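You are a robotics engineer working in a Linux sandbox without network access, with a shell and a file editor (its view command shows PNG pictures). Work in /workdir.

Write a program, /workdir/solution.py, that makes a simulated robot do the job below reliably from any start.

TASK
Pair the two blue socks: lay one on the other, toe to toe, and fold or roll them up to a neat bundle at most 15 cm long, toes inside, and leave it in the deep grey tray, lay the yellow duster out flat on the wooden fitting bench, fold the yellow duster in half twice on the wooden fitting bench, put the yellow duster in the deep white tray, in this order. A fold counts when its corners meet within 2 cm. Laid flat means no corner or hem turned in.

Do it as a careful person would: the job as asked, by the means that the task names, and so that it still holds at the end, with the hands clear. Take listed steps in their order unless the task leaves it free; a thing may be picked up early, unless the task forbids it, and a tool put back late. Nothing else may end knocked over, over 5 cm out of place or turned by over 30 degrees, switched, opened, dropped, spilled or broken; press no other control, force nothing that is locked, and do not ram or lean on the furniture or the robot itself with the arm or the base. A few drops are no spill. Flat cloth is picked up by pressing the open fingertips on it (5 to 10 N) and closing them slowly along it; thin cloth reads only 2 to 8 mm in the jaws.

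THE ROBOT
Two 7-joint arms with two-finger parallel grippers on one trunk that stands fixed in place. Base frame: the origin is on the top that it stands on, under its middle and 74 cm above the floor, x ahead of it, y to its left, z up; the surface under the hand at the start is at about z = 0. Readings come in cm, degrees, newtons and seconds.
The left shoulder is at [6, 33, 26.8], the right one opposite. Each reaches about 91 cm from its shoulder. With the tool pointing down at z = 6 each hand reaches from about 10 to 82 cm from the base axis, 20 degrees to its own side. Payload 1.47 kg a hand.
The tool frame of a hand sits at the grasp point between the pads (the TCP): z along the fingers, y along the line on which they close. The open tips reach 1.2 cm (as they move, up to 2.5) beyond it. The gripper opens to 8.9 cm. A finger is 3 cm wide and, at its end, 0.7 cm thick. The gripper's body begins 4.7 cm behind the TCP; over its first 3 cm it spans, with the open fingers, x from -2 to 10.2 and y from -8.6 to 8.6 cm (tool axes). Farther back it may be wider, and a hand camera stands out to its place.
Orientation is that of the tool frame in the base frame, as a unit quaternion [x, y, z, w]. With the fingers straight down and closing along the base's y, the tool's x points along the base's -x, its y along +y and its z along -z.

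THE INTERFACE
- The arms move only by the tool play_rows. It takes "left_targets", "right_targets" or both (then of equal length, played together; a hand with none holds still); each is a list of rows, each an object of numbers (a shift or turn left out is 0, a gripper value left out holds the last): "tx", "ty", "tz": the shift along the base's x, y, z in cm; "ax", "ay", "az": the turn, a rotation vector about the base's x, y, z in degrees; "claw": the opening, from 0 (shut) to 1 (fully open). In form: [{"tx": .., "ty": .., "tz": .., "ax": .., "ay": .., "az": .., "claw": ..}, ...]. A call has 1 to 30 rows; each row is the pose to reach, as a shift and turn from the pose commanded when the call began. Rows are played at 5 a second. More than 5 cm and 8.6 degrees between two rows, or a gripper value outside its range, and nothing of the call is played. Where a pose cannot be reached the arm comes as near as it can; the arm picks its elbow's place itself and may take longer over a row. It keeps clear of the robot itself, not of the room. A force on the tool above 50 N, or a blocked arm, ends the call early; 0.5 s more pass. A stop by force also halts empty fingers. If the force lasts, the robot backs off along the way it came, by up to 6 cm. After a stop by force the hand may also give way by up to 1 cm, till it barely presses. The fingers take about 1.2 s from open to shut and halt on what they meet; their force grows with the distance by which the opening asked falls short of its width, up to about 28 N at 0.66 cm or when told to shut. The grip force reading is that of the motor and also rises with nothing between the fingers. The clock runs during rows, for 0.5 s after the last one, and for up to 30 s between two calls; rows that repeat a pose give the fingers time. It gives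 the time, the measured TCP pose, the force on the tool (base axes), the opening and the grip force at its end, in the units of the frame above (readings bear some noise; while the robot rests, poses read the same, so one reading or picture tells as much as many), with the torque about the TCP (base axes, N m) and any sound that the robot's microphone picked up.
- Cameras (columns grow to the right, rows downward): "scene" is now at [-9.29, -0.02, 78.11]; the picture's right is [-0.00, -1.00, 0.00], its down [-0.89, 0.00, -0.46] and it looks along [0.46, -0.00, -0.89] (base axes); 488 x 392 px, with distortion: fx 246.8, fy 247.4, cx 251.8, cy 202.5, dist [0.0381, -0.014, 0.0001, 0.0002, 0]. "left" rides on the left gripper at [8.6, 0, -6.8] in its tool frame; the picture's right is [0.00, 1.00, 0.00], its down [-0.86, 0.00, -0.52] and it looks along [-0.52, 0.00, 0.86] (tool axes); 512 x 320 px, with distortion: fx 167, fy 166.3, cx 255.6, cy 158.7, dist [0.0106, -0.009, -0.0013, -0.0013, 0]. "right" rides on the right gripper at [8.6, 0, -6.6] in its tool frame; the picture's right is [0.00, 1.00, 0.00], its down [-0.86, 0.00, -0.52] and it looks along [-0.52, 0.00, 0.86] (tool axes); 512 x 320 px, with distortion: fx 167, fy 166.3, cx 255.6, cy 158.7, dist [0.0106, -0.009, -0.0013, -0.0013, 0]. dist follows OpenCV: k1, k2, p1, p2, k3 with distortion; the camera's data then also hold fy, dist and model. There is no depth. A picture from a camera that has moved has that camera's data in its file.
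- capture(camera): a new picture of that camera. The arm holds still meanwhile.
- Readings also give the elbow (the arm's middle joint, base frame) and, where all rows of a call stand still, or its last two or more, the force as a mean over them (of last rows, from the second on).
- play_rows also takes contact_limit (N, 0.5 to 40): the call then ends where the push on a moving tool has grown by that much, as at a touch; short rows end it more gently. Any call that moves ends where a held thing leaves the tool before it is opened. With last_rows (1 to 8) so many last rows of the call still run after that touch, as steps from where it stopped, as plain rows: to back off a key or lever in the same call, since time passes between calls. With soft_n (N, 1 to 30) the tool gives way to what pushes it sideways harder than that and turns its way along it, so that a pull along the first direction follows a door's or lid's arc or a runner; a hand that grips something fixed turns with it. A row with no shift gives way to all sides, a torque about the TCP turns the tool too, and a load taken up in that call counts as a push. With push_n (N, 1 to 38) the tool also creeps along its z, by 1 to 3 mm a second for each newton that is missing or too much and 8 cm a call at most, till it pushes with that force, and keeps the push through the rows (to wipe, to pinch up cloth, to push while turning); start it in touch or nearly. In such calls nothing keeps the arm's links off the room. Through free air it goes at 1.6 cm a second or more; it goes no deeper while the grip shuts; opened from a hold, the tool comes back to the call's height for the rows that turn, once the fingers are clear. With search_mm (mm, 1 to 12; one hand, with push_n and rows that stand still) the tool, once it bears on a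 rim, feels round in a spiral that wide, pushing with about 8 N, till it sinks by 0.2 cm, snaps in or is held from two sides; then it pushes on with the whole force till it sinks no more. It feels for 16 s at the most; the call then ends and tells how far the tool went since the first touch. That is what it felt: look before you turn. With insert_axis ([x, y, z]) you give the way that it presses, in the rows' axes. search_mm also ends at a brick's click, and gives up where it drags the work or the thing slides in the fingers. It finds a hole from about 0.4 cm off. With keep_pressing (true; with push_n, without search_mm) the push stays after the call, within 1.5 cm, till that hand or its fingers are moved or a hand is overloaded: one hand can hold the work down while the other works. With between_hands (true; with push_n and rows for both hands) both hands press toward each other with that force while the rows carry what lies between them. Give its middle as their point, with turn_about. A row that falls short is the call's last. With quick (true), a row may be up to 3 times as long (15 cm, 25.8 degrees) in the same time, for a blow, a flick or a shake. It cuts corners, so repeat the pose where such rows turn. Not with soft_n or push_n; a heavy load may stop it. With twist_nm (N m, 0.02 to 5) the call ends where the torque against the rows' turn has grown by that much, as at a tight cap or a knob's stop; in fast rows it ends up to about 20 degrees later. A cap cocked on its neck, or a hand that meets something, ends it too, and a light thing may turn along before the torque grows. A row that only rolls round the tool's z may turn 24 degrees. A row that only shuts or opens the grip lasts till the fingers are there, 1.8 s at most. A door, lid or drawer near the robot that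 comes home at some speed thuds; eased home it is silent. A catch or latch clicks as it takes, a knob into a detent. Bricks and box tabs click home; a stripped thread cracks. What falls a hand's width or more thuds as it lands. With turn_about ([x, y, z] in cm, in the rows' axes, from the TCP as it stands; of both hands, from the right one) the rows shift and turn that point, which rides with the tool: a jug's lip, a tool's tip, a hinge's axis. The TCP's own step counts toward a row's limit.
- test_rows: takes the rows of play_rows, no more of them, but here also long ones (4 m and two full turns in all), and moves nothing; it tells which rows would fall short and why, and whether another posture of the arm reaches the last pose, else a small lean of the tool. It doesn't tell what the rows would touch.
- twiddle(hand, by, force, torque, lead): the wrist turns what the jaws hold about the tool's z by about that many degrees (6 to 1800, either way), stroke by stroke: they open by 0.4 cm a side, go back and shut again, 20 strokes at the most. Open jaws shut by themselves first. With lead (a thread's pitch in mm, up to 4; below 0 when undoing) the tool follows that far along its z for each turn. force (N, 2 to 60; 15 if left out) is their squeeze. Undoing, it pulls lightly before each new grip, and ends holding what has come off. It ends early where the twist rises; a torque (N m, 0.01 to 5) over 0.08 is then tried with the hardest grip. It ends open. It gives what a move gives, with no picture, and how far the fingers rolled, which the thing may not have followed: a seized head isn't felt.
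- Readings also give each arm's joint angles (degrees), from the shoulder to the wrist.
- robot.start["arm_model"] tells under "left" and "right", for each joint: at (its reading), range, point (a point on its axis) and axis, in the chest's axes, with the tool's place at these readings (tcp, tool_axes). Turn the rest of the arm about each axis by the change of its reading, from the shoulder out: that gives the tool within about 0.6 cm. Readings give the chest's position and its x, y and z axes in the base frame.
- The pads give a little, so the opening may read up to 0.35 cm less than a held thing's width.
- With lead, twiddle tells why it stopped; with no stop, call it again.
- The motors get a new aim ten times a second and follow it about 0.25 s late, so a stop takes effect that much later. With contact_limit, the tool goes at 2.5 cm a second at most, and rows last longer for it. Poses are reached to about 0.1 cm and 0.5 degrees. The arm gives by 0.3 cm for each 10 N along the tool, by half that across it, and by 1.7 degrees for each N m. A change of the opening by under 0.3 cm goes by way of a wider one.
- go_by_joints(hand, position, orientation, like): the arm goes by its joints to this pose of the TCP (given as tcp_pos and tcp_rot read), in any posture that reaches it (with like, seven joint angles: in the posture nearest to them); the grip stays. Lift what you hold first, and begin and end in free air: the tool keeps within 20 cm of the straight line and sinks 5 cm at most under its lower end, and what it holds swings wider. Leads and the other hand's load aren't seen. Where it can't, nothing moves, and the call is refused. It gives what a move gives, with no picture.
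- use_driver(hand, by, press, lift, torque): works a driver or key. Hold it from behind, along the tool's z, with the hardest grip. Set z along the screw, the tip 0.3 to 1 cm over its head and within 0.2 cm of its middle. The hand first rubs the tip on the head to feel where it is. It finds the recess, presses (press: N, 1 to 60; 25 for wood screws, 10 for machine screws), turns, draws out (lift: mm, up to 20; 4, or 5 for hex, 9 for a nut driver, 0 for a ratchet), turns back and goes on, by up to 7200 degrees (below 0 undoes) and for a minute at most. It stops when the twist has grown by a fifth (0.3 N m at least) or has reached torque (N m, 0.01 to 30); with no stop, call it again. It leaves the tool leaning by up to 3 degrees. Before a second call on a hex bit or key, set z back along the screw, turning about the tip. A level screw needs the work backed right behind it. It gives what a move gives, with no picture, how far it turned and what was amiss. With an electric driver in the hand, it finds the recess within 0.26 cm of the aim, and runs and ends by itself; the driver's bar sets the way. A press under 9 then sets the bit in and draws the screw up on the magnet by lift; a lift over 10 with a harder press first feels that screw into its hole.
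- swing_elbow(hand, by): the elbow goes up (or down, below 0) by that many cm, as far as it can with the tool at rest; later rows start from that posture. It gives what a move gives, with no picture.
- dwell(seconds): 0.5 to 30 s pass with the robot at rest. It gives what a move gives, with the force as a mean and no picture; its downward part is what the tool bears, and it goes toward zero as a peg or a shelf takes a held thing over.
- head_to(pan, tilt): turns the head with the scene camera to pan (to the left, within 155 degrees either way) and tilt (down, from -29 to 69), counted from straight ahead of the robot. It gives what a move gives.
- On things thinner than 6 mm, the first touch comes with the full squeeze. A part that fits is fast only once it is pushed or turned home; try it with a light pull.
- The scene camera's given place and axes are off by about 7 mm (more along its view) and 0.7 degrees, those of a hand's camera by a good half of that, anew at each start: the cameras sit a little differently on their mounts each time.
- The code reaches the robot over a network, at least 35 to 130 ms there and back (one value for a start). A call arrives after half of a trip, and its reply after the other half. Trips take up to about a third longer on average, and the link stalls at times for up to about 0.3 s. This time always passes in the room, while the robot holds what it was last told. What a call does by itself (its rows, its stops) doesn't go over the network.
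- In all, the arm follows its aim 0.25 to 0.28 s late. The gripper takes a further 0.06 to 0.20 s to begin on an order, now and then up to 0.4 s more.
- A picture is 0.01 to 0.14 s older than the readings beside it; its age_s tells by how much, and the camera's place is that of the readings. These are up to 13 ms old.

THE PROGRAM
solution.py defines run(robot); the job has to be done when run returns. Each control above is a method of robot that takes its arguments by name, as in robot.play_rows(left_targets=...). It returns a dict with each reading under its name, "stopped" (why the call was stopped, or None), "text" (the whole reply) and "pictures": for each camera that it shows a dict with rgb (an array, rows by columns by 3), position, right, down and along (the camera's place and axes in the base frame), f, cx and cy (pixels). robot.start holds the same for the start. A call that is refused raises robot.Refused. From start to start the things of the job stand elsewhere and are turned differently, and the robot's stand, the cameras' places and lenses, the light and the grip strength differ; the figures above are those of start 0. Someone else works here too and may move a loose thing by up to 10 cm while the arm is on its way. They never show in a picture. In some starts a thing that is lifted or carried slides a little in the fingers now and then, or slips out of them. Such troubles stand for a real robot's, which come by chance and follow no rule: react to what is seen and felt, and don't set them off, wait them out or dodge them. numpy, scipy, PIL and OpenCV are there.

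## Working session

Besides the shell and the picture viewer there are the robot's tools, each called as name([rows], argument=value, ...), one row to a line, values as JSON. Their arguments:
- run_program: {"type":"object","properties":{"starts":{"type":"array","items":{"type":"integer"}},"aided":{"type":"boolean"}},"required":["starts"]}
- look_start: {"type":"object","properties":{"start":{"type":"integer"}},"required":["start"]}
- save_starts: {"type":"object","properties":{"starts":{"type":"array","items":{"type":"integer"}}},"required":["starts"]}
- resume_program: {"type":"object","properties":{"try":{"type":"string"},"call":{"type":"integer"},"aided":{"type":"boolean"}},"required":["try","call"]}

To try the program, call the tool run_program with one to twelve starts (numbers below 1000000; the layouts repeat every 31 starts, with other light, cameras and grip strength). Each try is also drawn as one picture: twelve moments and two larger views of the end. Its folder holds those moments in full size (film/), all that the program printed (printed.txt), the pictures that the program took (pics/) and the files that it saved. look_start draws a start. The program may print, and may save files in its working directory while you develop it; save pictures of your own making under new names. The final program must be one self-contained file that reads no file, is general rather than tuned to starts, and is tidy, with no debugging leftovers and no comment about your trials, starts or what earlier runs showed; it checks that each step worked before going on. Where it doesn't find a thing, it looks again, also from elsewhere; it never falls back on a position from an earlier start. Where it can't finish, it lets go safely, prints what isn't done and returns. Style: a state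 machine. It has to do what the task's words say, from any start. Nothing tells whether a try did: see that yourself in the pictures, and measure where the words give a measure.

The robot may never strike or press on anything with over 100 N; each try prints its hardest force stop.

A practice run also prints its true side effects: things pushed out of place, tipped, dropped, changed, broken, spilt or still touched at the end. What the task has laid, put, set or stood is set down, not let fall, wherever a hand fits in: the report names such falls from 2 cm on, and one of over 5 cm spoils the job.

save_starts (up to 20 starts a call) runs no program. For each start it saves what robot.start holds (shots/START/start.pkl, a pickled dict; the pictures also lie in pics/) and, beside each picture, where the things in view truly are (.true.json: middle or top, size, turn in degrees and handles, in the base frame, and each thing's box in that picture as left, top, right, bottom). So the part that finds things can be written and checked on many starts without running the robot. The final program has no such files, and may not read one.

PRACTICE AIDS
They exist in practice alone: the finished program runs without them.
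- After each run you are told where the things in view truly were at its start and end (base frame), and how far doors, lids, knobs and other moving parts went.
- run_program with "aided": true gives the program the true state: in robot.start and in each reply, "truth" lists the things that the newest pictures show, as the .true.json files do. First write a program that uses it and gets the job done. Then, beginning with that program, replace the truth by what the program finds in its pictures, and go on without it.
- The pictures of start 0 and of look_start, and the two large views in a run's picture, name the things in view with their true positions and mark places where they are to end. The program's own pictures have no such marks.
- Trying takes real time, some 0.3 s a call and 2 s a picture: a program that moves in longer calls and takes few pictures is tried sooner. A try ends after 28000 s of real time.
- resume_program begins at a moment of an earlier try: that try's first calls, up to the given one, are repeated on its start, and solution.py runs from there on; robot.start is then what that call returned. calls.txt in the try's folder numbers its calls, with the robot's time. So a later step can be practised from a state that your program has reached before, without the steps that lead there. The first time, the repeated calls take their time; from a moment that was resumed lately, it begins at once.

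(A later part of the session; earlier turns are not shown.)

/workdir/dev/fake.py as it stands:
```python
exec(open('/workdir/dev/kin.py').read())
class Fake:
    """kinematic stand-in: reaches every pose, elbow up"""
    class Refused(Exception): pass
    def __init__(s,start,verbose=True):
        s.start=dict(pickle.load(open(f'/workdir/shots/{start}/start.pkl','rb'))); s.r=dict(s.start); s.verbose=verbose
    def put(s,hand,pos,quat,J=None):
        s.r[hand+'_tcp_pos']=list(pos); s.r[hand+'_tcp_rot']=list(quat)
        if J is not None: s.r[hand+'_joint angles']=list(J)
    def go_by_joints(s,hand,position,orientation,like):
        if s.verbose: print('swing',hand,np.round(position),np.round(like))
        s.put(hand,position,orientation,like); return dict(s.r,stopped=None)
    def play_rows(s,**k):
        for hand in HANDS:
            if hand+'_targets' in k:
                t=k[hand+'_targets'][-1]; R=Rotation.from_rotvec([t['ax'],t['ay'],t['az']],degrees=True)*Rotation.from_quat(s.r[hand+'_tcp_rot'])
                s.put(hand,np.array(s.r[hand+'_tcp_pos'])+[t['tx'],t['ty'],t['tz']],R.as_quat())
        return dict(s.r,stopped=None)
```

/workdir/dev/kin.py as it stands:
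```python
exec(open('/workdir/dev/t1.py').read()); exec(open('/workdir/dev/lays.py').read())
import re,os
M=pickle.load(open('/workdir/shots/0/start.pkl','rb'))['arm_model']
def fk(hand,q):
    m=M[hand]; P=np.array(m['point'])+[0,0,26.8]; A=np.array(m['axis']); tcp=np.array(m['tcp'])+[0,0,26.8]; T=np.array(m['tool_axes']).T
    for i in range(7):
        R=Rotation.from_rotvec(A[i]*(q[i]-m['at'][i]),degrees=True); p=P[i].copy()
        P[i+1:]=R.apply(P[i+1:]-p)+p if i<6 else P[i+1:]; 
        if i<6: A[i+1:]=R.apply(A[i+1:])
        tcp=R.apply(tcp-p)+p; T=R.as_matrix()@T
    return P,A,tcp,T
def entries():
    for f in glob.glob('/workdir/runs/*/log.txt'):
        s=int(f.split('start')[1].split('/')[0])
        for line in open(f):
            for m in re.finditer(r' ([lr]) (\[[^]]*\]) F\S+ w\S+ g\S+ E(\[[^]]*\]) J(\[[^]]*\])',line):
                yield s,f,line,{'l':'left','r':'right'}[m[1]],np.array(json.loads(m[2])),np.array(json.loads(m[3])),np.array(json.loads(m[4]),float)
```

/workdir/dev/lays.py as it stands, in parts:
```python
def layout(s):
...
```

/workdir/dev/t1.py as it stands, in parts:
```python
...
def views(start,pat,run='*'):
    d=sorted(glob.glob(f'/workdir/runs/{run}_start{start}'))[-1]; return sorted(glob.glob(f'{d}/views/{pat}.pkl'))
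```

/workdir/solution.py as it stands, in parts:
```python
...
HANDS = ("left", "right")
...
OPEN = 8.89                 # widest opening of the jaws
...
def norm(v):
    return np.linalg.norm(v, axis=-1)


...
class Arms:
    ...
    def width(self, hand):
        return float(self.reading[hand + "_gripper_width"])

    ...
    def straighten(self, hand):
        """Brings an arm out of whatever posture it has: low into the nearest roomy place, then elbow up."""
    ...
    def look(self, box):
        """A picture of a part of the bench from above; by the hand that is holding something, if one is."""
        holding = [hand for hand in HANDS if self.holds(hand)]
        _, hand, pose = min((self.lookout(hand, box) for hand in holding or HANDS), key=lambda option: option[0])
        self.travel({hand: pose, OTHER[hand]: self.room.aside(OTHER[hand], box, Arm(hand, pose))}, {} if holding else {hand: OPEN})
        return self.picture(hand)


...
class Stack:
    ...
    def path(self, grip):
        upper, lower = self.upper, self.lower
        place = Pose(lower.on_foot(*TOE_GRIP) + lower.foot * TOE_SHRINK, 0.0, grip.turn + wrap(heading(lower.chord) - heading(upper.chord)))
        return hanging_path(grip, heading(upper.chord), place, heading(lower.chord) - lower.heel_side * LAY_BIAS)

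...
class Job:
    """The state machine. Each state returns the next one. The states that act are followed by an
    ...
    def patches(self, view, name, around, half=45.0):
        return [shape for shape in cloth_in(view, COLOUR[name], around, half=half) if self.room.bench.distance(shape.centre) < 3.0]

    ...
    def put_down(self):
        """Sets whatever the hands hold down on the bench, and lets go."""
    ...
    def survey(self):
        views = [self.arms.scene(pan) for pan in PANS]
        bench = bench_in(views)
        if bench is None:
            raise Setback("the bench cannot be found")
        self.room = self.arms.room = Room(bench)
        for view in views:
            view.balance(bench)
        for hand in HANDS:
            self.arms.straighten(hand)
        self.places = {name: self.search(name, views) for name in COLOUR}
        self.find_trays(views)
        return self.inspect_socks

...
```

```bash
cd /workdir && python -m pyflakes solution.py 2>/dev/null | head; cat > dev/t_dry.py <<'EOF'
exec(open('/workdir/dev/fake.py').read())
import time,traceback
class Fake2(Fake):
    def play_rows(s,**k):
        for hand in HANDS:
            if hand+'_targets' in k:
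                T=k[hand+'_targets']; assert len(T)<=30; prev=(np.zeros(3),Rotation.identity())
                for t in T:
                    cur=(np.array([t['tx'],t['ty'],t['tz']]),Rotation.from_rotvec([t['ax'],t['ay'],t['az']],degrees=True))
                    assert norm(cur[0]-prev[0])<5 and np.degrees((cur[1]*prev[1].inv()).magnitude())<8.6,(norm(cur[0]-prev[0]),np.degrees((cur[1]*prev[1].inv()).magnitude())); prev=cur
                s.r[hand+'_gripper_width']=max(T[-1]['claw']*OPEN,0.8); s.rows+=len(T)
        return Fake.play_rows(s,**k)
    def swing_elbow(s,**k): return dict(s.r,stopped=None)
shift_since=lambda *a:np.zeros(2); tray_gone=lambda *a:False
for s in map(int,sys.argv[1:]):
    r=Fake2(s%31,False); r.rows=0; J=Job(r); J.room=J.arms.room=layout(s%31); run=os.environ.get('R','027')
    for h in HANDS: J.arms.straighten(h)
    J.arms.picture=lambda c:None; J.find_tray=lambda n:J.room.trays[n]; out=[]
    for f in views(s,'*inspect_*',run):
        v=pv(f); name='socks' if 'socks' in f else 'duster'
        sh=J.patches(v,name,v.position[:2])
        if not sh or not all(x.whole for x in sh): continue
        def find(n): J.arms.look(sh[0].box); return sh
        J.find=find; t=time.time(); r.rows=0
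        try:
            nxt=getattr(J,'inspect_'+name)(); nm=nxt and nxt.__name__
            if nxt and not nm.startswith('insp'): nxt()
            out.append(f'{os.path.basename(f)[:3]} {nm} {time.time()-t:.0f}s/{r.rows}')
        except Setback as e: out.append(f'{os.path.basename(f)[:3]} {nm} !{e}'); J.put_down()
        except Exception: traceback.print_exc(); break
    print(s,' | '.join(out))
EOF
for s in 5 24 2 0 9 3; do python dev/t_dry.py $s > /tmp/dry$s.txt 2>&1 & done; wait; cat /tmp/dry{5,24,2,0,9,3}.txt; nproc
```

```text
5 020 draw_sock 4s/36 | 033 draw_sock 3s/35 | 046 stack_socks 4s/75 | 060 fold_toes 3s/57 | 075 fold_heels 3s/57 | 090 stow_socks 4s/68 | 110 inspect_duster 3s/1 | 112 drag_duster 13s/49 | 124 drag_duster 8s/47 | 136 spread_duster 13s/223 | 154 spread_duster 9s/222 | 172 drag_duster 6s/47
24 019 draw_sock 4s/34 | 031 stack_socks 4s/74 | 045 fold_toes 3s/57 | 061 fold_heels 3s/58 | 077 stow_socks 3s/70 | 096 inspect_duster 2s/1 | 098 drag_duster 18s/45 | 137 spread_duster 10s/217 | 156 spread_duster 8s/186 | 176 fold_in_half 3s/90 | 193 fold_in_quarter 4s/56 | 209 stow_duster 4s/71 | 228 None 1s/1
2 020 draw_sock 4s/33 | 032 stack_socks 3s/73 | 046 fold_toes 2s/58 | 059 fold_heels 2s/57 | 074 stow_socks 3s/68 | 100 inspect_duster 2s/1 | 102 stow_socks 4s/70 | 119 fold_heels 4s/57 | 138 inspect_duster 2s/1 | 140 drag_duster 38s/45 | 152 spread_duster 3s/195 | 172 fold_in_half 2s/90 | 190 fold_in_quarter 2s/56
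0 019 draw_sock 4s/31 | 032 stack_socks 4s/72 | 046 fold_toes 3s/58 | 059 fold_heels 3s/57 | 074 stow_socks 4s/71 | 102 inspect_duster 2s/1 | 121 inspect_duster 2s/0 | 123 drag_duster 26s/43 | 137 spread_duster 5s/179 | 156 fold_in_half 4s/90 | 172 fold_in_quarter 3s/56 | 189 stow_duster 3s/70 | 208 lift_out_duster 3s/99
9 017 draw_sock 3s/35 | 030 stack_socks 4s/74 | 044 fold_toes 2s/59 | 059 fold_heels 3s/59 | 074 stow_socks 4s/68 | 094 inspect_duster 2s/1 | 097 drag_duster 31s/45 | 109 spread_duster 7s/183 | 129 fold_in_half 4s/89 | 146 fold_in_quarter 5s/56 | 163 stow_duster 3s/71 | 185 lift_out_duster 2s/99 | 187 lift_out_duster 2s/99 | 189 lift_out_duster 2s/99 | 211 lift_out_duster 1s/99 | 230 lift_out_duster 1s/99
3 035 draw_sock 3s/34 | 048 draw_sock 4s/34 | 061 stack_socks 3s/72 | 075 fold_toes 3s/57 | 088 fold_heels 3s/57 | 103 stow_socks 3s/68 | 123 fold_heels 2s/58 | 127 drag_duster 17s/44 | 141 spread_duster 5s/177 | 162 spread_duster 8s/176 | 183 fold_in_half 4s/90 | 201 fold_in_quarter 3s/57 | 217 stow_duster 3s/75 | 237 None 2s/1
2
```

```bash
cd /workdir; ls; ls dev src; wc -l src/*.py solution.py; cat dev/plan.txt; cat dev/e16.py; cat dev/build.sh
```

```text
__pycache__
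dev
pics
runs
shots
solution.py
src
src_v1
src_v2
src_v3
start0
view
dev:
base.py
build.sh
calib.pkl
calib_fit.py
cam.py
d1.py
d2.py
drive.py
e1.py
e10.py
e11.py
e12.py
e13.py
e14.py
e15.py
e16.py
e2.py
e3.py
e4.py
e5.py
e6.py
e7.py
e8.py
e9.py
fake.py
hooks.py
kin.py
lay.py
lays.py
lc.sh
lg.sh
plan.txt
queue.txt
rep.py
sheet.py
t1.py
t_block.py
t_dry.py
t_hub.py
t_parts.py
t_plan.py
t_q.py
t_shelf.py
t_shelf2.py
t_spread.py
t_toes.py
tail.py
v_all.py
v_lays.py
v_look.py
v_peek.py
v_q.py
v_raw.py
v_sites.py
v_socks.py
v_zmax.py

src:
a_geometry.py
b_vision.py
c_arms.py
d_plans.py
e_job.py
z_run.py
   389 src/a_geometry.py
   373 src/b_vision.py
   293 src/c_arms.py
   383 src/d_plans.py
   397 src/e_job.py
    19 src/z_run.py
  1972 solution.py
  3826 total
{5: [{'HALVED': {'wipe': 0, 'aside': 0, 'height': 2.4, 'jaws': 4, 'bite': 4.2, 'lean': 0, 'short': 5}, 'QUARTERED': {'bite': 5.5, 'aside': 0}, 'LAY_BIAS': 0, 'TOES_ASIDE': 0, 'HEELS_ASIDE': 0, 'HEELS': {'lean': 20, 'short': 3.5}, 'BUNDLE': {'bite': 6.5}}, {'HALVED': {'wipe': 0, 'aside': 0, 'height': 3, 'jaws': 5, 'bite': 5, 'lean': 25, 'short': 5.2}, 'QUARTERED': {'bite': 6.5, 'aside': 0}, 'REDO2': 1}, {'HALVED': {'wipe': 0, 'aside': 2, 'height': 2.4, 'jaws': 4, 'bite': 5, 'lean': 0, 'short': 5.6}, 'QUARTERED': {'bite': 5.5, 'aside': 2}}], 24: [{'HALVED': {'wipe': 0, 'aside': 0, 'height': 2.4, 'jaws': 4, 'bite': 5, 'lean': 0, 'short': 5.6}, 'QUARTERED': {'bite': 4.5, 'aside': 0}, 'LAY_BIAS': 0, 'TOES_ASIDE': -1.5, 'HEELS_ASIDE': 0, 'HEELS': {'lean': 0, 'short': 4}, 'BUNDLE': {'bite': 8}}, {'HALVED': {'wipe': 0, 'aside': 0, 'height': 2.3, 'jaws': 3.5, 'bite': 5, 'lean': 45, 'short': 4.5}, 'QUARTERED': {'bite': 6.5, 'aside': 2}, 'REDO1': 1}, {'HALVED': {'wipe': 0, 'aside': 2, 'height': 2.3, 'jaws': 3.5, 'bite': 5, 'lean':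 45, 'short': 4.5}, 'QUARTERED': {'bite': 5.5, 'aside': 0}}], 3: [{'HALVED': {'wipe': 0, 'aside': 0, 'height': 2.4, 'jaws': 4, 'bite': 6, 'lean': 0, 'short': 6.3}, 'QUARTERED': {'bite': 6.5, 'aside': 0}, 'LAY_BIAS': -1, 'TOES_ASIDE': -1.5, 'HEELS_ASIDE': 0, 'HEELS': {'lean': 35, 'short': 3}, 'BUNDLE': {'bite': 6.5}}, {'HALVED': {'wipe': 0, 'aside': 0, 'height': 2.3, 'jaws': 3.5, 'bite': 6, 'lean': 45, 'short': 5.2}, 'QUARTERED': {'bite': 5.5, 'aside': 2}}, {'HALVED': {'wipe': 0, 'aside': 0, 'height': 2.4, 'jaws': 4, 'bite': 4.2, 'lean': 0, 'short': 5}, 'QUARTERED': {'bite': 4.5, 'aside': 0}}], 10: [{'HALVED': {'wipe': 0, 'aside': 0, 'height': 3, 'jaws': 5, 'bite': 5, 'lean': 25, 'short': 5.2}, 'QUARTERED': {'bite': 6.5, 'aside': 2}, 'LAY_BIAS': 1, 'TOES_ASIDE': -2.5, 'HEELS_ASIDE': 0, 'HEELS': {'lean': 20, 'short': 3.5}, 'BUNDLE': {'bite': 8}}, {'HALVED': {'wipe': 0, 'aside': 2, 'height': 2.4, 'jaws': 4, 'bite': 5, 'lean': 0, 'short': 5.6}, 'QUARTERED': {'bite': 5.5, 'aside': 0}, 'REDO2': 1}, {'HALVED': {'wipe': 0, 'aside': 0, 'height': 2.4, 'jaws': 4, 'bite': 5, 'lean': 0, 'short': 5.6}, 'QUARTERED': {'bite': 6.5, 'aside': 0}}], 2: [{'HALVED': {'wipe': 0, 'aside': 0, 'height': 2.3, 'jaws': 3.5, 'bite': 5, 'lean': 45, 'short': 4.5}, 'QUARTERED': {'bite': 5.5, 'aside': 2}, 'LAY_BIAS': 0, 'TOES_ASIDE': -1.5, 'HEELS_ASIDE': 1, 'HEELS': {'lean': 20, 'short': 3.5}, 'BUNDLE': {'bite': 5}}, {'HALVED': {'wipe': 0, 'aside': 2, 'height': 2.3, 'jaws': 3.5, 'bite': 5, 'lean': 45, 'short': 4.5}, 'QUARTERED': {'bite': 4.5, 'aside': 0}, 'REDO1': 1}, {'HALVED': {'wipe': 0, 'aside': 0, 'height': 2.4, 'jaws': 4, 'bite': 6, 'lean': 0, 'short': 6.3}, 'QUARTERED': {'bite': 6.5, 'aside': 2}}], 13: [{'HALVED': {'wipe': 0, 'aside': 0, 'height': 2.3, 'jaws': 3.5, 'bite': 6, 'lean': 45, 'short':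 5.2}, 'QUARTERED': {'bite': 5.5, 'aside': 0}, 'LAY_BIAS': 0, 'TOES_ASIDE': -1.5, 'HEELS_ASIDE': -1, 'HEELS': {'lean': 0, 'short': 4}, 'BUNDLE': {'bite': 6.5}}, {'HALVED': {'wipe': 0, 'aside': 0, 'height': 2.4, 'jaws': 4, 'bite': 4.2, 'lean': 0, 'short': 5}, 'QUARTERED': {'bite': 6.5, 'aside': 0}}, {'HALVED': {'wipe': 0, 'aside': 0, 'height': 3, 'jaws': 5, 'bite': 5, 'lean': 25, 'short': 5.2}, 'QUARTERED': {'bite': 5.5, 'aside': 2}}], 0: [{'HALVED': {'wipe': 0, 'aside': 2, 'height': 2.4, 'jaws': 4, 'bite': 5, 'lean': 0, 'short': 5.6}, 'QUARTERED': {'bite': 4.5, 'aside': 0}, 'LAY_BIAS': 0, 'TOES_ASIDE': 0, 'HEELS_ASIDE': 0, 'HEELS': {'lean': 20, 'short': 3.5}, 'BUNDLE': {'bite': 6.5}}, {'HALVED': {'wipe': 0, 'aside': 0, 'height': 2.4, 'jaws': 4, 'bite': 5, 'lean': 0, 'short': 5.6}, 'QUARTERED': {'bite': 6.5, 'aside': 2}, 'REDO2': 1}, {'HALVED': {'wipe': 0, 'aside': 0, 'height': 2.3, 'jaws': 3.5, 'bite': 5, 'lean': 45, 'short': 4.5}, 'QUARTERED': {'bite': 5.5, 'aside': 0}}], 1: [{'HALVED': {'wipe': 0, 'aside': 2, 'height': 2.3, 'jaws': 3.5, 'bite': 5, 'lean': 45, 'short': 4.5}, 'QUARTERED': {'bite': 6.5, 'aside': 0}, 'LAY_BIAS': 0, 'TOES_ASIDE': -1.5, 'HEELS_ASIDE': 0, 'HEELS': {'lean': 0, 'short': 4}, 'BUNDLE': {'bite': 8}}, {'HALVED': {'wipe': 0, 'aside': 0, 'height': 2.4, 'jaws': 4, 'bite': 6, 'lean': 0, 'short': 6.3}, 'QUARTERED': {'bite': 5.5, 'aside': 2}, 'REDO1': 1}, {'HALVED': {'wipe': 0, 'aside': 0, 'height': 2.3, 'jaws': 3.5, 'bite': 6, 'lean': 45, 'short': 5.2}, 'QUARTERED': {'bite': 4.5, 'aside': 0}}], 8: [{'HALVED': {'wipe': 0, 'aside': 0, 'height': 2.4, 'jaws': 4, 'bite': 4.2, 'lean': 0, 'short': 5}, 'QUARTERED': {'bite': 6.5, 'aside': 2}, 'LAY_BIAS': -1, 'TOES_ASIDE': -1.5, 'HEELS_ASIDE': 0, 'HEELS': {'lean': 35, 'short': 3}, 'BUNDLE': {'bite': 6.5}}, {'HALVED':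 {'wipe': 0, 'aside': 0, 'height': 3, 'jaws': 5, 'bite': 5, 'lean': 25, 'short': 5.2}, 'QUARTERED': {'bite': 5.5, 'aside': 0}}, {'HALVED': {'wipe': 0, 'aside': 2, 'height': 2.4, 'jaws': 4, 'bite': 5, 'lean': 0, 'short': 5.6}, 'QUARTERED': {'bite': 6.5, 'aside': 0}}], 11: [{'HALVED': {'wipe': 0, 'aside': 0, 'height': 2.4, 'jaws': 4, 'bite': 5, 'lean': 0, 'short': 5.6}, 'QUARTERED': {'bite': 5.5, 'aside': 2}, 'LAY_BIAS': 1, 'TOES_ASIDE': -2.5, 'HEELS_ASIDE': 0, 'HEELS': {'lean': 20, 'short': 3.5}, 'BUNDLE': {'bite': 8}}, {'HALVED': {'wipe': 0, 'aside': 0, 'height': 2.3, 'jaws': 3.5, 'bite': 5, 'lean': 45, 'short': 4.5}, 'QUARTERED': {'bite': 4.5, 'aside': 0}, 'REDO2': 1}, {'HALVED': {'wipe': 0, 'aside': 2, 'height': 2.3, 'jaws': 3.5, 'bite': 5, 'lean': 45, 'short': 4.5}, 'QUARTERED': {'bite': 6.5, 'aside': 2}}], 15: [{'HALVED': {'wipe': 0, 'aside': 0, 'height': 2.4, 'jaws': 4, 'bite': 6, 'lean': 0, 'short': 6.3}, 'QUARTERED': {'bite': 5.5, 'aside': 0}, 'LAY_BIAS': 0, 'TOES_ASIDE': -1.5, 'HEELS_ASIDE': 1, 'HEELS': {'lean': 20, 'short': 3.5}, 'BUNDLE': {'bite': 5}}, {'HALVED': {'wipe': 0, 'aside': 0, 'height': 2.3, 'jaws': 3.5, 'bite': 6, 'lean': 45, 'short': 5.2}, 'QUARTERED': {'bite': 6.5, 'aside': 0}, 'REDO1': 1}, {'HALVED': {'wipe': 0, 'aside': 0, 'height': 2.4, 'jaws': 4, 'bite': 4.2, 'lean': 0, 'short': 5}, 'QUARTERED': {'bite': 5.5, 'aside': 2}}], 20: [{'HALVED': {'wipe': 0, 'aside': 0, 'height': 3, 'jaws': 5, 'bite': 5, 'lean': 25, 'short': 5.2}, 'QUARTERED': {'bite': 4.5, 'aside': 0}, 'LAY_BIAS': 0, 'TOES_ASIDE': -1.5, 'HEELS_ASIDE': -1, 'HEELS': {'lean': 0, 'short': 4}, 'BUNDLE': {'bite': 6.5}}, {'HALVED': {'wipe': 0, 'aside': 2, 'height': 2.4, 'jaws': 4, 'bite': 5, 'lean': 0, 'short': 5.6}, 'QUARTERED': {'bite': 6.5, 'aside': 2}}, {'HALVED': {'wipe': 0, 'aside': 0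, 'height': 2.4, 'jaws': 4, 'bite': 5, 'lean': 0, 'short': 5.6}, 'QUARTERED': {'bite': 5.5, 'aside': 0}}]}def main(r):
    import json
    Q=eval(open('/workdir/dev/plan.txt').read())[START]
    setvar(Q.pop(0)); global FRESH_STARTS
    FRESH_STARTS=99
    for k in ATTEMPTS: ATTEMPTS[k]+=3
    quarters=[0]
    def force(J,nxt):
        if nxt==J.fold_in_quarter and Q and 'REDO1' in Q[0]:
            del Q[0]['REDO1']; log('FORCED restart from half'); J.hem=99; return J.inspect_duster
        if nxt==J.fold_in_half and quarters[0]:
            if not Q or r.t>800: return None
            setvar(Q.pop(0)); quarters[0]=0
        if nxt==J.fold_in_quarter: quarters[0]=1
        if nxt==J.stow_duster and globals().get('REDO2'):
            globals()['REDO2']=0; log('FORCED restart from quarter'); J.hem=99; return J.inspect_duster
        if nxt is None and Q and r.t<680: return J.lift_out_duster
        if nxt and r.t>950 or (quarters[0] and not Q and nxt in(J.lift_out_duster,J.drag_duster,J.spread_duster)): return None
        return nxt
    FORCE[0]=force; real_run(r)
#!/bin/bash
cd /workdir; cat src/[a-z]_*.py "$@" > solution.py; python -m py_compile solution.py && wc -l solution.py
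```

```bash
cd /workdir; cat src/e_job.py src/z_run.py
```

```text
# --------------------------------------------------------------------------------------------
# The job
# --------------------------------------------------------------------------------------------

PANS = (-70.0, 70.0, 0.0)
COLOUR = {"socks": is_blue, "duster": is_yellow}
FOLD_HEIGHT = 1.8
BUNDLE_LENGTH = 15.0
FLAT_AREA = 780.0           # the least that the duster covers when nothing of it is turned in
FRESH_STARTS = 3            # how often a badly folded duster is opened again
ATTEMPTS = {"survey": 3, "draw_sock": 5, "lay_out_sock": 4, "stack_socks": 4, "fold_toes": 3, "fold_heels": 3, "stow_socks": 4,
            "drag_duster": 14, "spread_duster": 12, "fold_in_half": 6, "fold_in_quarter": 6, "stow_duster": 6, "lift_out_duster": 4}
SETBACKS = 15
STEPS = ("pairing the socks", "folding the socks to a bundle", "leaving the bundle in the grey tray", "laying the duster out flat",
         "folding the duster in half", "folding it in half again", "putting it in the white tray")


class Job:
    """The state machine. Each state returns the next one. The states that act are followed by an
    inspection, which judges from a new picture how far the work has really come."""

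    def __init__(self, robot):
        self.arms = Arms(robot)
        self.room = None
        self.inspection = self.survey
        self.done = 0           # how many of the steps have been seen to be done
        self.flaws = []         # what was left short of what is asked
        self.places = {}        # the box round each cloth where it is expected
        self.shapes = []        # the patches of the cloth that was looked at last
        self.sock_area = self.sock_length = None
        self.stack = None
        self.leg = None         # direction from the socks' heels to their cuffs
        self.instep = 1.0
        self.sites = self.spread = None
        self.corners = []       # of the duster, to take it by
        self.hem = self.side = None     # the laid-out duster's measures along its first crease and across it
        self.folds = []         # the direction in which each of its folds went
        self.fresh_starts = 0

    # Finding things ---------------------------------------------------------------------------

    def patches(self, view, name, around, half=45.0):
        return [shape for shape in cloth_in(view, COLOUR[name], around, half=half) if self.room.bench.distance(shape.centre) < 3.0]

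    def find(self, name):
        """The patches of a cloth, all of it in view of a hand's camera."""
        place = self.places[name]
        for _ in range(4):
            shapes = self.patches(self.arms.look(replace(place, size=place.size + 5.0)), name, place.centre)
            if not shapes:
                place = self.search(name)
                continue
            outline = np.vstack([shape.outline for shape in shapes])
            place = self.places[name] = Box.around(outline)
            if all(shape.whole for shape in shapes):
                return shapes
            cut = np.vstack([shape.outline[shape.unseen] for shape in shapes])
            place = Box.around(np.vstack([outline, cut + 8.0 * direction(cut - place.centre)]))
        raise Setback(f"no clear view of the {name}")

    def search(self, name, views=()):
        """Roughly where a cloth is: from the head's pictures, else from a hand that goes over the bench."""
        bench = self.room.bench
        if not views:
            self.arms.travel({})
            views = [self.arms.scene(pan) for pan in PANS]
        tiles = (self.arms.look(Box(bench.centre + unit(bench.angle) * along, bench.angle, np.array([30.0, 50.0])))
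                 for along in (45.0, -45.0, 15.0, -15.0))
        for group in chain([views], ([tile] for tile in tiles)):
            outlines = [shape.outline for view in group for shape in self.patches(view, name, bench.centre, 80.0)]
            if outlines:
                return Box.around(np.vstack(outlines))
        raise Setback(f"the {name} cannot be found")

    def find_trays(self, views=()):
        """Looks at the places where the bench has not been seen bare until both trays are found."""
        found, grid = [], Grid(self.room.bench.centre, 80.0, 1.0)
        unseen = Room(self.room.bench).free(grid.points) > 0
        reachable = np.max([self.room.margin(hand, Pose(grid.points, 1.0, heading(grid.points - SHOULDER[hand][:2]),
                                                        direction(grid.points - SHOULDER[hand][:2]) * lean))
                            for hand in HANDS for lean in (-25.0, 0.0, 25.0)], axis=0) > 0
        for _ in range(10):
            for view in views:
                surfaces = Surfaces(view, grid, 0.0)
                unseen &= ~ndimage.binary_opening(surfaces.wood | surfaces.cloth)
            spot = grid.points.reshape(-1, 2)[(ndimage.distance_transform_edt(unseen) * np.where(reachable, 1.0, 0.3)).argmax()]
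            views = [self.arms.look(Box(spot, 0.0, np.full(2, TRAY_SIDE)))]
            unseen &= norm(grid.points - spot) > 3.0
            for whiteness, tray in trays_in(views[0], self.room.bench, spot):
                if norm(tray.centre - spot) < 16.0 and all(norm(tray.centre - known.centre) > 12.0 for _, known in found):
                    found.append((whiteness, tray))
                    unseen &= tray.distance(grid.points) > 1.0
            if len(found) >= 2:
                found.sort(key=lambda entry: entry[0])
                self.room.trays = {"grey": found[0][1], "white": found[-1][1]}
                return
        raise Setback("the trays cannot be found")

    def find_tray(self, name):
        """Looks at a tray again, which someone may have moved."""
        for _ in range(3):
            old = self.room.trays[name]
            view = self.arms.look(replace(old, size=old.size + 4.0))
            trays = [tray for whiteness, tray in trays_in(view, self.room.bench, old.centre)
                     if norm(tray.centre - old.centre) < 14.0 and whiteness * (1 if name == "white" else -1) > -1.0]
            if not trays:
                self.find_trays()
                continue
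            tray = self.room.trays[name] = min(trays, key=lambda tray: norm(tray.centre - old.centre))
            if norm(tray.centre - old.centre) < 3.0:
                return tray
        raise Setback(f"no clear view of the {name} tray")

    def in_tray(self, name):
        return self.find_tray(name).distance(self.shapes[0].outline).max() < 0.8

    # Handling ---------------------------------------------------------------------------------

    def reach_for(self, name, shape, grips, opening):
        """Brings the hands over their grips; returns the grips as corrected by a close look."""
        self.arms.travel(grips, {hand: opening for hand in grips})
        shifts = {hand: shift_since(shape, self.arms.picture(hand), COLOUR[name], grip.xy) for hand, grip in grips.items()}
        if any(shift is None for shift in shifts.values()):
            raise Setback(f"the {name} moved")
        return {hand: grip.shifted(shifts[hand]) for hand, grip in grips.items()}

    def take(self, name, shape, grips, opening, top=1.0):
        grips = self.reach_for(name, shape, grips, opening)
        self.arms.pinch(grips, top)
        return grips

    def take_edge(self, name, flap, hand, grip, inward):
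        grip = self.reach_for(name, self.shapes[0], {hand: grip}, flap.bite + OVERHANG)[hand]
        self.arms.scoop(hand, grip, inward, flap.top, flap.press, flap.thickness)

    def trail(self, hand, path):
        """Takes a pinched sock along a hanging path and lets it go."""
        for part, step in ((path[:4], 3.5), (path[4:5], 2.0), (path[5:], 2.5)):
            self.arms.glide({hand: part}, step)
            self.arms.check_hold([hand])
        self.arms.let_go([hand], TOE_JAWS)

    def fold_over(self, name, flap, edge, inward, place):
        """Carries the layers at an edge over to a place."""
        _, hand, grip, goal = plan_flap(self.room, flap, edge, inward, place)
        self.take_edge(name, flap, hand, grip, inward)
        self.arms.glide({hand: fold_path(self.arms.pose(hand), goal, flap.height, flap.lean)}, 2.0)
        self.arms.check_hold([hand])
        self.arms.open_from(hand, inward if flap.lean > 10 else -inward, flap.jaws)
        pose = self.arms.pose(hand).shifted(inward * flap.wipe)
        if flap.wipe:
            self.arms.glide({hand: [pose]}, 1.0)
        back = -pose.axes()[2] * 4.0
        self.arms.glide({hand: [pose.shifted(back[:2], back[2]), replace(pose.shifted(back[:2], 9.0), lean=np.zeros(2))]}, 2.0)

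    def stow(self, name, flap, inward, tray_name, aside=0.0):
        """Takes a folded cloth by an edge and lays it in a tray; returns the angle by which it was turned."""
        size, tray = self.shapes[0].extent(inward), self.room.trays[tray_name]
        hanging = size[0] - flap.bite
        _, hand, grip, side = plan_stow(self.room, flap, self.shapes[0].end(-inward) + left_of(inward) * aside, inward, size, tray, aside)
        self.take_edge(name, flap, hand, grip, inward)
        self.arms.glide({hand: lay_path(replace(self.arms.pose(hand), lean=np.zeros(2)), inward, hanging)[-2::-1]}, 1.5)
        for _ in range(3):
            _, place, lying = plan_place(self.room, hand, tray, flap, size, side, aside)
            path = lay_path(place, lying, hanging)
            self.arms.travel({hand: path[0].shifted(up=TRAY_HEIGHT)})
            self.arms.check_hold([hand])
            if not tray_gone(self.arms.picture(hand), tray):
                self.places[name] = tray
                self.arms.glide({hand: path}, 1.5)
                self.arms.open_from(hand, lying, flap.jaws)
                self.arms.glide({hand: [self.arms.pose(hand).shifted(up=up) for up in (4.0, 10.0)]}, 2.0)
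                return heading(lying) - heading(inward)
            tray = self.find_tray(tray_name)
        raise Setback(f"the {tray_name} tray is not where it was seen")

    def put_down(self):
        """Sets whatever the hands hold down on the bench, and lets go."""
        shut = [hand for hand in HANDS if self.arms.holds(hand)]
        holding = [hand for hand in shut if self.arms.width(hand) > EMPTY]
        with suppress(Setback):
            if len(holding) == 1 and self.arms.pose(holding[0]).z > CLEAR:
                pose = self.arms.pose(holding[0])
                self.arms.travel({holding[0]: plan_rest(self.room, holding[0], pose.xy, pose.z)})
        with suppress(Setback):
            if holding:
                self.arms.feel({hand: self.room.within_reach(hand, replace(self.arms.pose(hand), z=1.5)) for hand in holding}, 0.5, 4.0)
        with suppress(Setback):
            if shut:
                self.arms.let_go(shut, 4.5)

    # States: the survey and the socks ---------------------------------------------------------

    def survey(self):
        views = [self.arms.scene(pan) for pan in PANS]
        bench = bench_in(views)
        if bench is None:
            raise Setback("the bench cannot be found")
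        self.room = self.arms.room = Room(bench)
        for view in views:
            view.balance(bench)
        for hand in HANDS:
            self.arms.straighten(hand)
        self.places = {name: self.search(name, views) for name in COLOUR}
        self.find_trays(views)
        return self.inspect_socks

    def inspect_socks(self):
        self.inspection = self.inspect_socks
        self.shapes = self.find("socks")
        singles = (self.shapes if len(self.shapes) > 1 else self.shapes[0].cut_at_notches())[:2]
        area, length = sum(shape.area for shape in self.shapes), self.shapes[0].box.size[0]
        if self.stack is None:
            self.sock_area, self.sock_length = area / 2, max(single.box.size[0] for single in singles)
        if len(self.shapes) > 1 or area > 1.25 * self.sock_area or length > self.sock_length + 3.0:
            self.done = 0
            if len(singles) < 2 or any(single.area < 0.8 * self.sock_area or single.box.size[0] < 0.85 * self.sock_length for single in singles):
                return self.lay_out_sock
            self.stack = plan_stack(self.room, [Sock(single) for single in singles])
            return self.draw_sock if self.stack.cramped(self.room) else self.stack_socks
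        self.done = 1
        if length > 0.8 * self.sock_length:
            return self.fold_toes
        stowed = length < TRAY_SIDE and self.in_tray("grey")
        if length > BUNDLE_LENGTH + 2.0 and not stowed:
            return self.fold_heels
        self.done = 2
        if not stowed:
            return self.stow_socks
        if length > BUNDLE_LENGTH + 0.5:
            self.flaws.append(f"the socks' bundle is {length:.0f} cm long")
        self.done = 3
        return self.inspect_duster

    def draw_sock(self):
        """Draws a sock's toe away from a tray, so that the hand fits in."""
        sock, lean, other = self.stack.cramped(self.room)[0]
        hand, grip, shift = plan_draw(self.room, sock, lean, other)
        grip = self.take("socks", sock.shape, {hand: grip}, TOE_JAWS)[hand]
        self.arms.glide({hand: [grip.shifted(up=1.5), grip.shifted(shift, 1.5), grip.shifted(shift, 0.8)]}, 1.2)
        self.arms.let_go([hand], TOE_JAWS + 1.0)
        return self.inspect_socks

    def lay_out_sock(self):
        """Takes a sock that lies crumpled or askew by its farthest end, and lays it out beside the other again."""
        if self.stack is None:
            raise Setback("the two socks cannot be told apart")
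        distance = self.stack.lower.shape.distance
        shape = max(self.shapes, key=lambda shape: distance(shape.outline).max())
        end = shape.outline[distance(shape.outline).argmax()]
        inward = direction(shape.points[norm(shape.points - end) < 7.0].mean(axis=0) - end)
        hand, grip, path = plan_lay_out(self.room, end, inward, self.stack.upper)
        self.take("socks", shape, {hand: grip}, TOE_JAWS, 2.5)
        self.places["socks"] = Box.around(np.vstack([self.stack.upper.shape.outline, self.stack.lower.shape.outline]))
        self.trail(hand, path)
        return self.inspect_socks

    def stack_socks(self):
        plan = self.stack
        grip = self.take("socks", plan.upper.shape, {plan.hand: plan.grip}, TOE_JAWS)[plan.hand]
        self.leg = plan.lower.leg
        self.trail(plan.hand, plan.path(grip))
        self.places["socks"] = plan.lower.shape.box
        return self.inspect_socks

    def fold_toes(self):
        pair = Sock(self.shapes[0], self.leg)
        self.leg, self.instep = pair.leg, -pair.heel_side
        place = pair.cuff - pair.leg * TOES_SHORT + left_of(pair.leg) * self.instep * TOES_ASIDE
        self.fold_over("socks", TOES, pair.toe, direction(place - pair.toe), place)
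        self.places["socks"] = Box((pair.bend + pair.cuff) / 2, heading(pair.leg), np.array([24.0, 12.0]))
        return self.inspect_socks

    def fold_heels(self):
        shape = self.shapes[0]
        leg = self.leg = unit(wrap(shape.box.angle, heading(self.leg), 180.0))
        self.fold_over("socks", HEELS, shape.end(-leg), leg, shape.end(leg) + left_of(leg) * self.instep * HEELS_ASIDE)
        return self.inspect_socks

    def stow_socks(self):
        self.leg = turned(self.leg, self.stow("socks", BUNDLE, self.leg, "grey"))
        return self.inspect_socks

    # States: the duster -----------------------------------------------------------------------

    def inspect_duster(self):
        self.inspection = self.inspect_duster
        self.shapes = self.find("duster")
        shape = self.shapes[0]
        self.corners = square_corners(shape)
        if self.corners and shape.area > FLAT_AREA and shape.box.size[1] > 0.9 * shape.box.size[0]:
            self.done, self.folds = 4, []
            return self.fold_in_half
        stowed = shape.area < TRAY_SIDE ** 2 and self.in_tray("white") if len(self.folds) == 2 else False
        if len(self.folds) == 2 and self.fold_counts(shape, 1):
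            self.folds.pop()
        if self.folds and (self.fold_counts(shape, len(self.folds)) or self.accept(shape)):
            self.done = 4 + len(self.folds) + stowed
            return None if stowed else self.stow_duster if len(self.folds) == 2 else self.fold_in_quarter
        self.done = 3
        if self.room.trays["white"].distance(shape.centre) < 0:
            return self.lift_out_duster
        self.corners = shape.corners()
        if self.folds:
            self.fresh_starts += 1
            self.corners = [corner for corner in self.corners if all((corner.xy - shape.centre) @ over > 0 for over in self.folds)] or self.corners
            self.folds = []
        self.sites = self.sites or Sites(self.room)
        self.spread = plan_spread(self.room, self.sites, self.corners)
        return self.spread_duster if self.spread else self.drag_duster

    def fold_counts(self, shape, folds):
        """Whether the duster's outline is that of so many good folds."""
        over = unit(wrap(shape.box.angle, heading(self.folds[0]), 90.0))
        expected = np.array([self.side / 2 + 0.4, self.hem / folds + 0.5 * folds])
        return np.abs(shape.extent(over) - expected).max() < 1.3 and shape.area > 0.88 * shape.box.size.prod()

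    def accept(self, shape):
        """When no fresh start is left, a fold that is out is noted and kept."""
        if self.fresh_starts < FRESH_STARTS or shape.area > 1.3 * self.hem * self.side / 2 ** len(self.folds):
            return False
        self.flaws.append("the duster's corners may be more than 2 cm apart")
        return True

    def lift_out_duster(self):
        shape = self.shapes[0]
        hand, grip = plan_lift(self.room, shape.centre, CORNER_JAWS)
        self.fresh_starts += bool(self.folds)
        self.folds = []
        self.arms.travel({hand: grip}, {hand: CORNER_JAWS})
        self.arms.pinch({hand: grip}, TRAY_HEIGHT)
        self.arms.glide({hand: [grip.shifted(up=HANG - 3.0)]}, 2.5)
        rest = plan_rest(self.room, hand, self.sites.centre[self.sites.score.argmax()], HANG - 3.0)
        self.places["duster"] = Box(rest.xy, 0.0, np.full(2, SIDE))
        self.arms.travel({hand: rest})
        self.put_down()
        return self.inspect_duster

    def drag_duster(self):
        """Pulls the duster along by a corner, which opens it and shows its other corners."""
        shape = self.shapes[0]
        plans = [(plan_drag(self.room, corner), corner) for corner in self.corners]
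        _, hand, grip, end = best((score + 8 * corner.quality() - 8 * (corner.quality() < 0.02), *plan) for (score, *plan), corner in plans)
        grip = self.take("duster", shape, {hand: grip}, CORNER_JAWS, 2.0)[hand]
        length, way = norm(end.xy - grip.xy), direction(end.xy - grip.xy)
        self.places["duster"] = Box(end.xy - 14.0 * way, heading(way), np.array([34.0, 26.0]))
        pull = [replace(end, xy=grip.xy + way * along, z=6.0) for along in (10.0, length - 5.0)]
        self.arms.glide({hand: [grip.shifted(up=3.0), *pull, end]}, 3.5)
        self.arms.let_go([hand], CORNER_JAWS + 0.5)
        return self.inspect_duster

    def spread_duster(self):
        """Holds the duster up by two corners, draws its hem taut and trails it onto the bench."""
        plan = self.spread
        grips = self.take("duster", self.shapes[0], plan.grips, CORNER_JAWS, 1.5)
        self.places["duster"] = Box(plan.centre, heading(plan.ahead), np.full(2, SIDE))
        self.arms.glide(plan.carry(grips), 3.5)
        self.arms.check_hold(HANDS)
        self.arms.feel({hand: self.room.within_reach(hand, pose) for hand, pose in plan.hanging(SIDE + 4.0).items()}, 0.2, 2.5)
        gap = norm(self.arms.pose("left").xy - self.arms.pose("right").xy) - 0.4
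        self.arms.glide({hand: [pose] for hand, pose in plan.hanging(gap).items()}, 2.5)
        self.arms.glide(plan.lay(gap), 2.5)
        self.arms.let_go(HANDS, CORNER_JAWS + 0.5)
        return self.inspect_duster

    def fold_in_half(self):
        shape = self.shapes[0]
        _, grips, goals = plan_first_fold(self.room, self.corners)
        grips = self.take("duster", shape, grips, CORNER_JAWS)
        hem = direction(grips["left"].xy - grips["right"].xy)
        over = direction(goals["left"] - grips["left"].xy)
        self.hem, self.side = shape.extent(hem)
        self.folds = [over]
        paths = {hand: fold_path(grips[hand], goals[hand], FOLD_HEIGHT) for hand in HANDS}
        self.arms.glide({hand: [pose.shifted(-0.3 * SIGN[hand] * hem) for pose in path[:-1]] + path[-1:] for hand, path in paths.items()}, 2.5)
        self.arms.let_go(HANDS, CORNER_JAWS + 0.5)
        self.places["duster"] = Box(shape.centre + 7.0 * over, heading(hem), np.array([SIDE, SIDE / 2]))
        return self.inspect_duster

    def fold_in_quarter(self):
        shape = self.shapes[0]
        aside = self.folds[0] * HALVED.aside
        _, over = best((plan_flap(self.room, HALVED, shape.end(-over) + aside, over, shape.end(over) + aside)[0], over)
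                       for over in unit(shape.box.angle + np.array([0.0, 180.0])))
        self.folds.append(over)
        self.fold_over("duster", HALVED, shape.end(-over) + aside, over, shape.end(over) + aside)
        self.places["duster"] = Box(shape.centre + 7.0 * over, shape.box.angle, np.full(2, SIDE / 2))
        return self.inspect_duster

    def stow_duster(self):
        """Carries the duster by its open edge, where the jaws keep its corners together."""
        inward = unit(wrap(self.shapes[0].box.angle, heading(-self.folds[1]), 90.0))
        swing = self.stow("duster", QUARTERED, inward, "white", QUARTERED.aside * np.sign(cross(inward, self.folds[0])))
        self.folds = [turned(over, swing) for over in self.folds]
        return self.inspect_duster


def run(robot):
    job = Job(robot)
    state, attempts, setbacks = job.survey, Counter(), []
    while state:
        name = state.__name__
        attempts[name] += 1
        if attempts[name] > ATTEMPTS.get(name, np.inf) or len(setbacks) > SETBACKS:
            print(f"Giving up at {name}." + (f" Last setback: {setbacks[-1]}." if setbacks else ""))
            break
        try:
            state = state()
        except (Setback, ValueError) as setback:
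            setbacks.append(setback)
            job.put_down()
            state = job.inspection
    undone = [*STEPS[job.done:], *dict.fromkeys(job.flaws)]
    print("Not done: " + "; ".join(undone) + "." if undone else "The job is done.")
```

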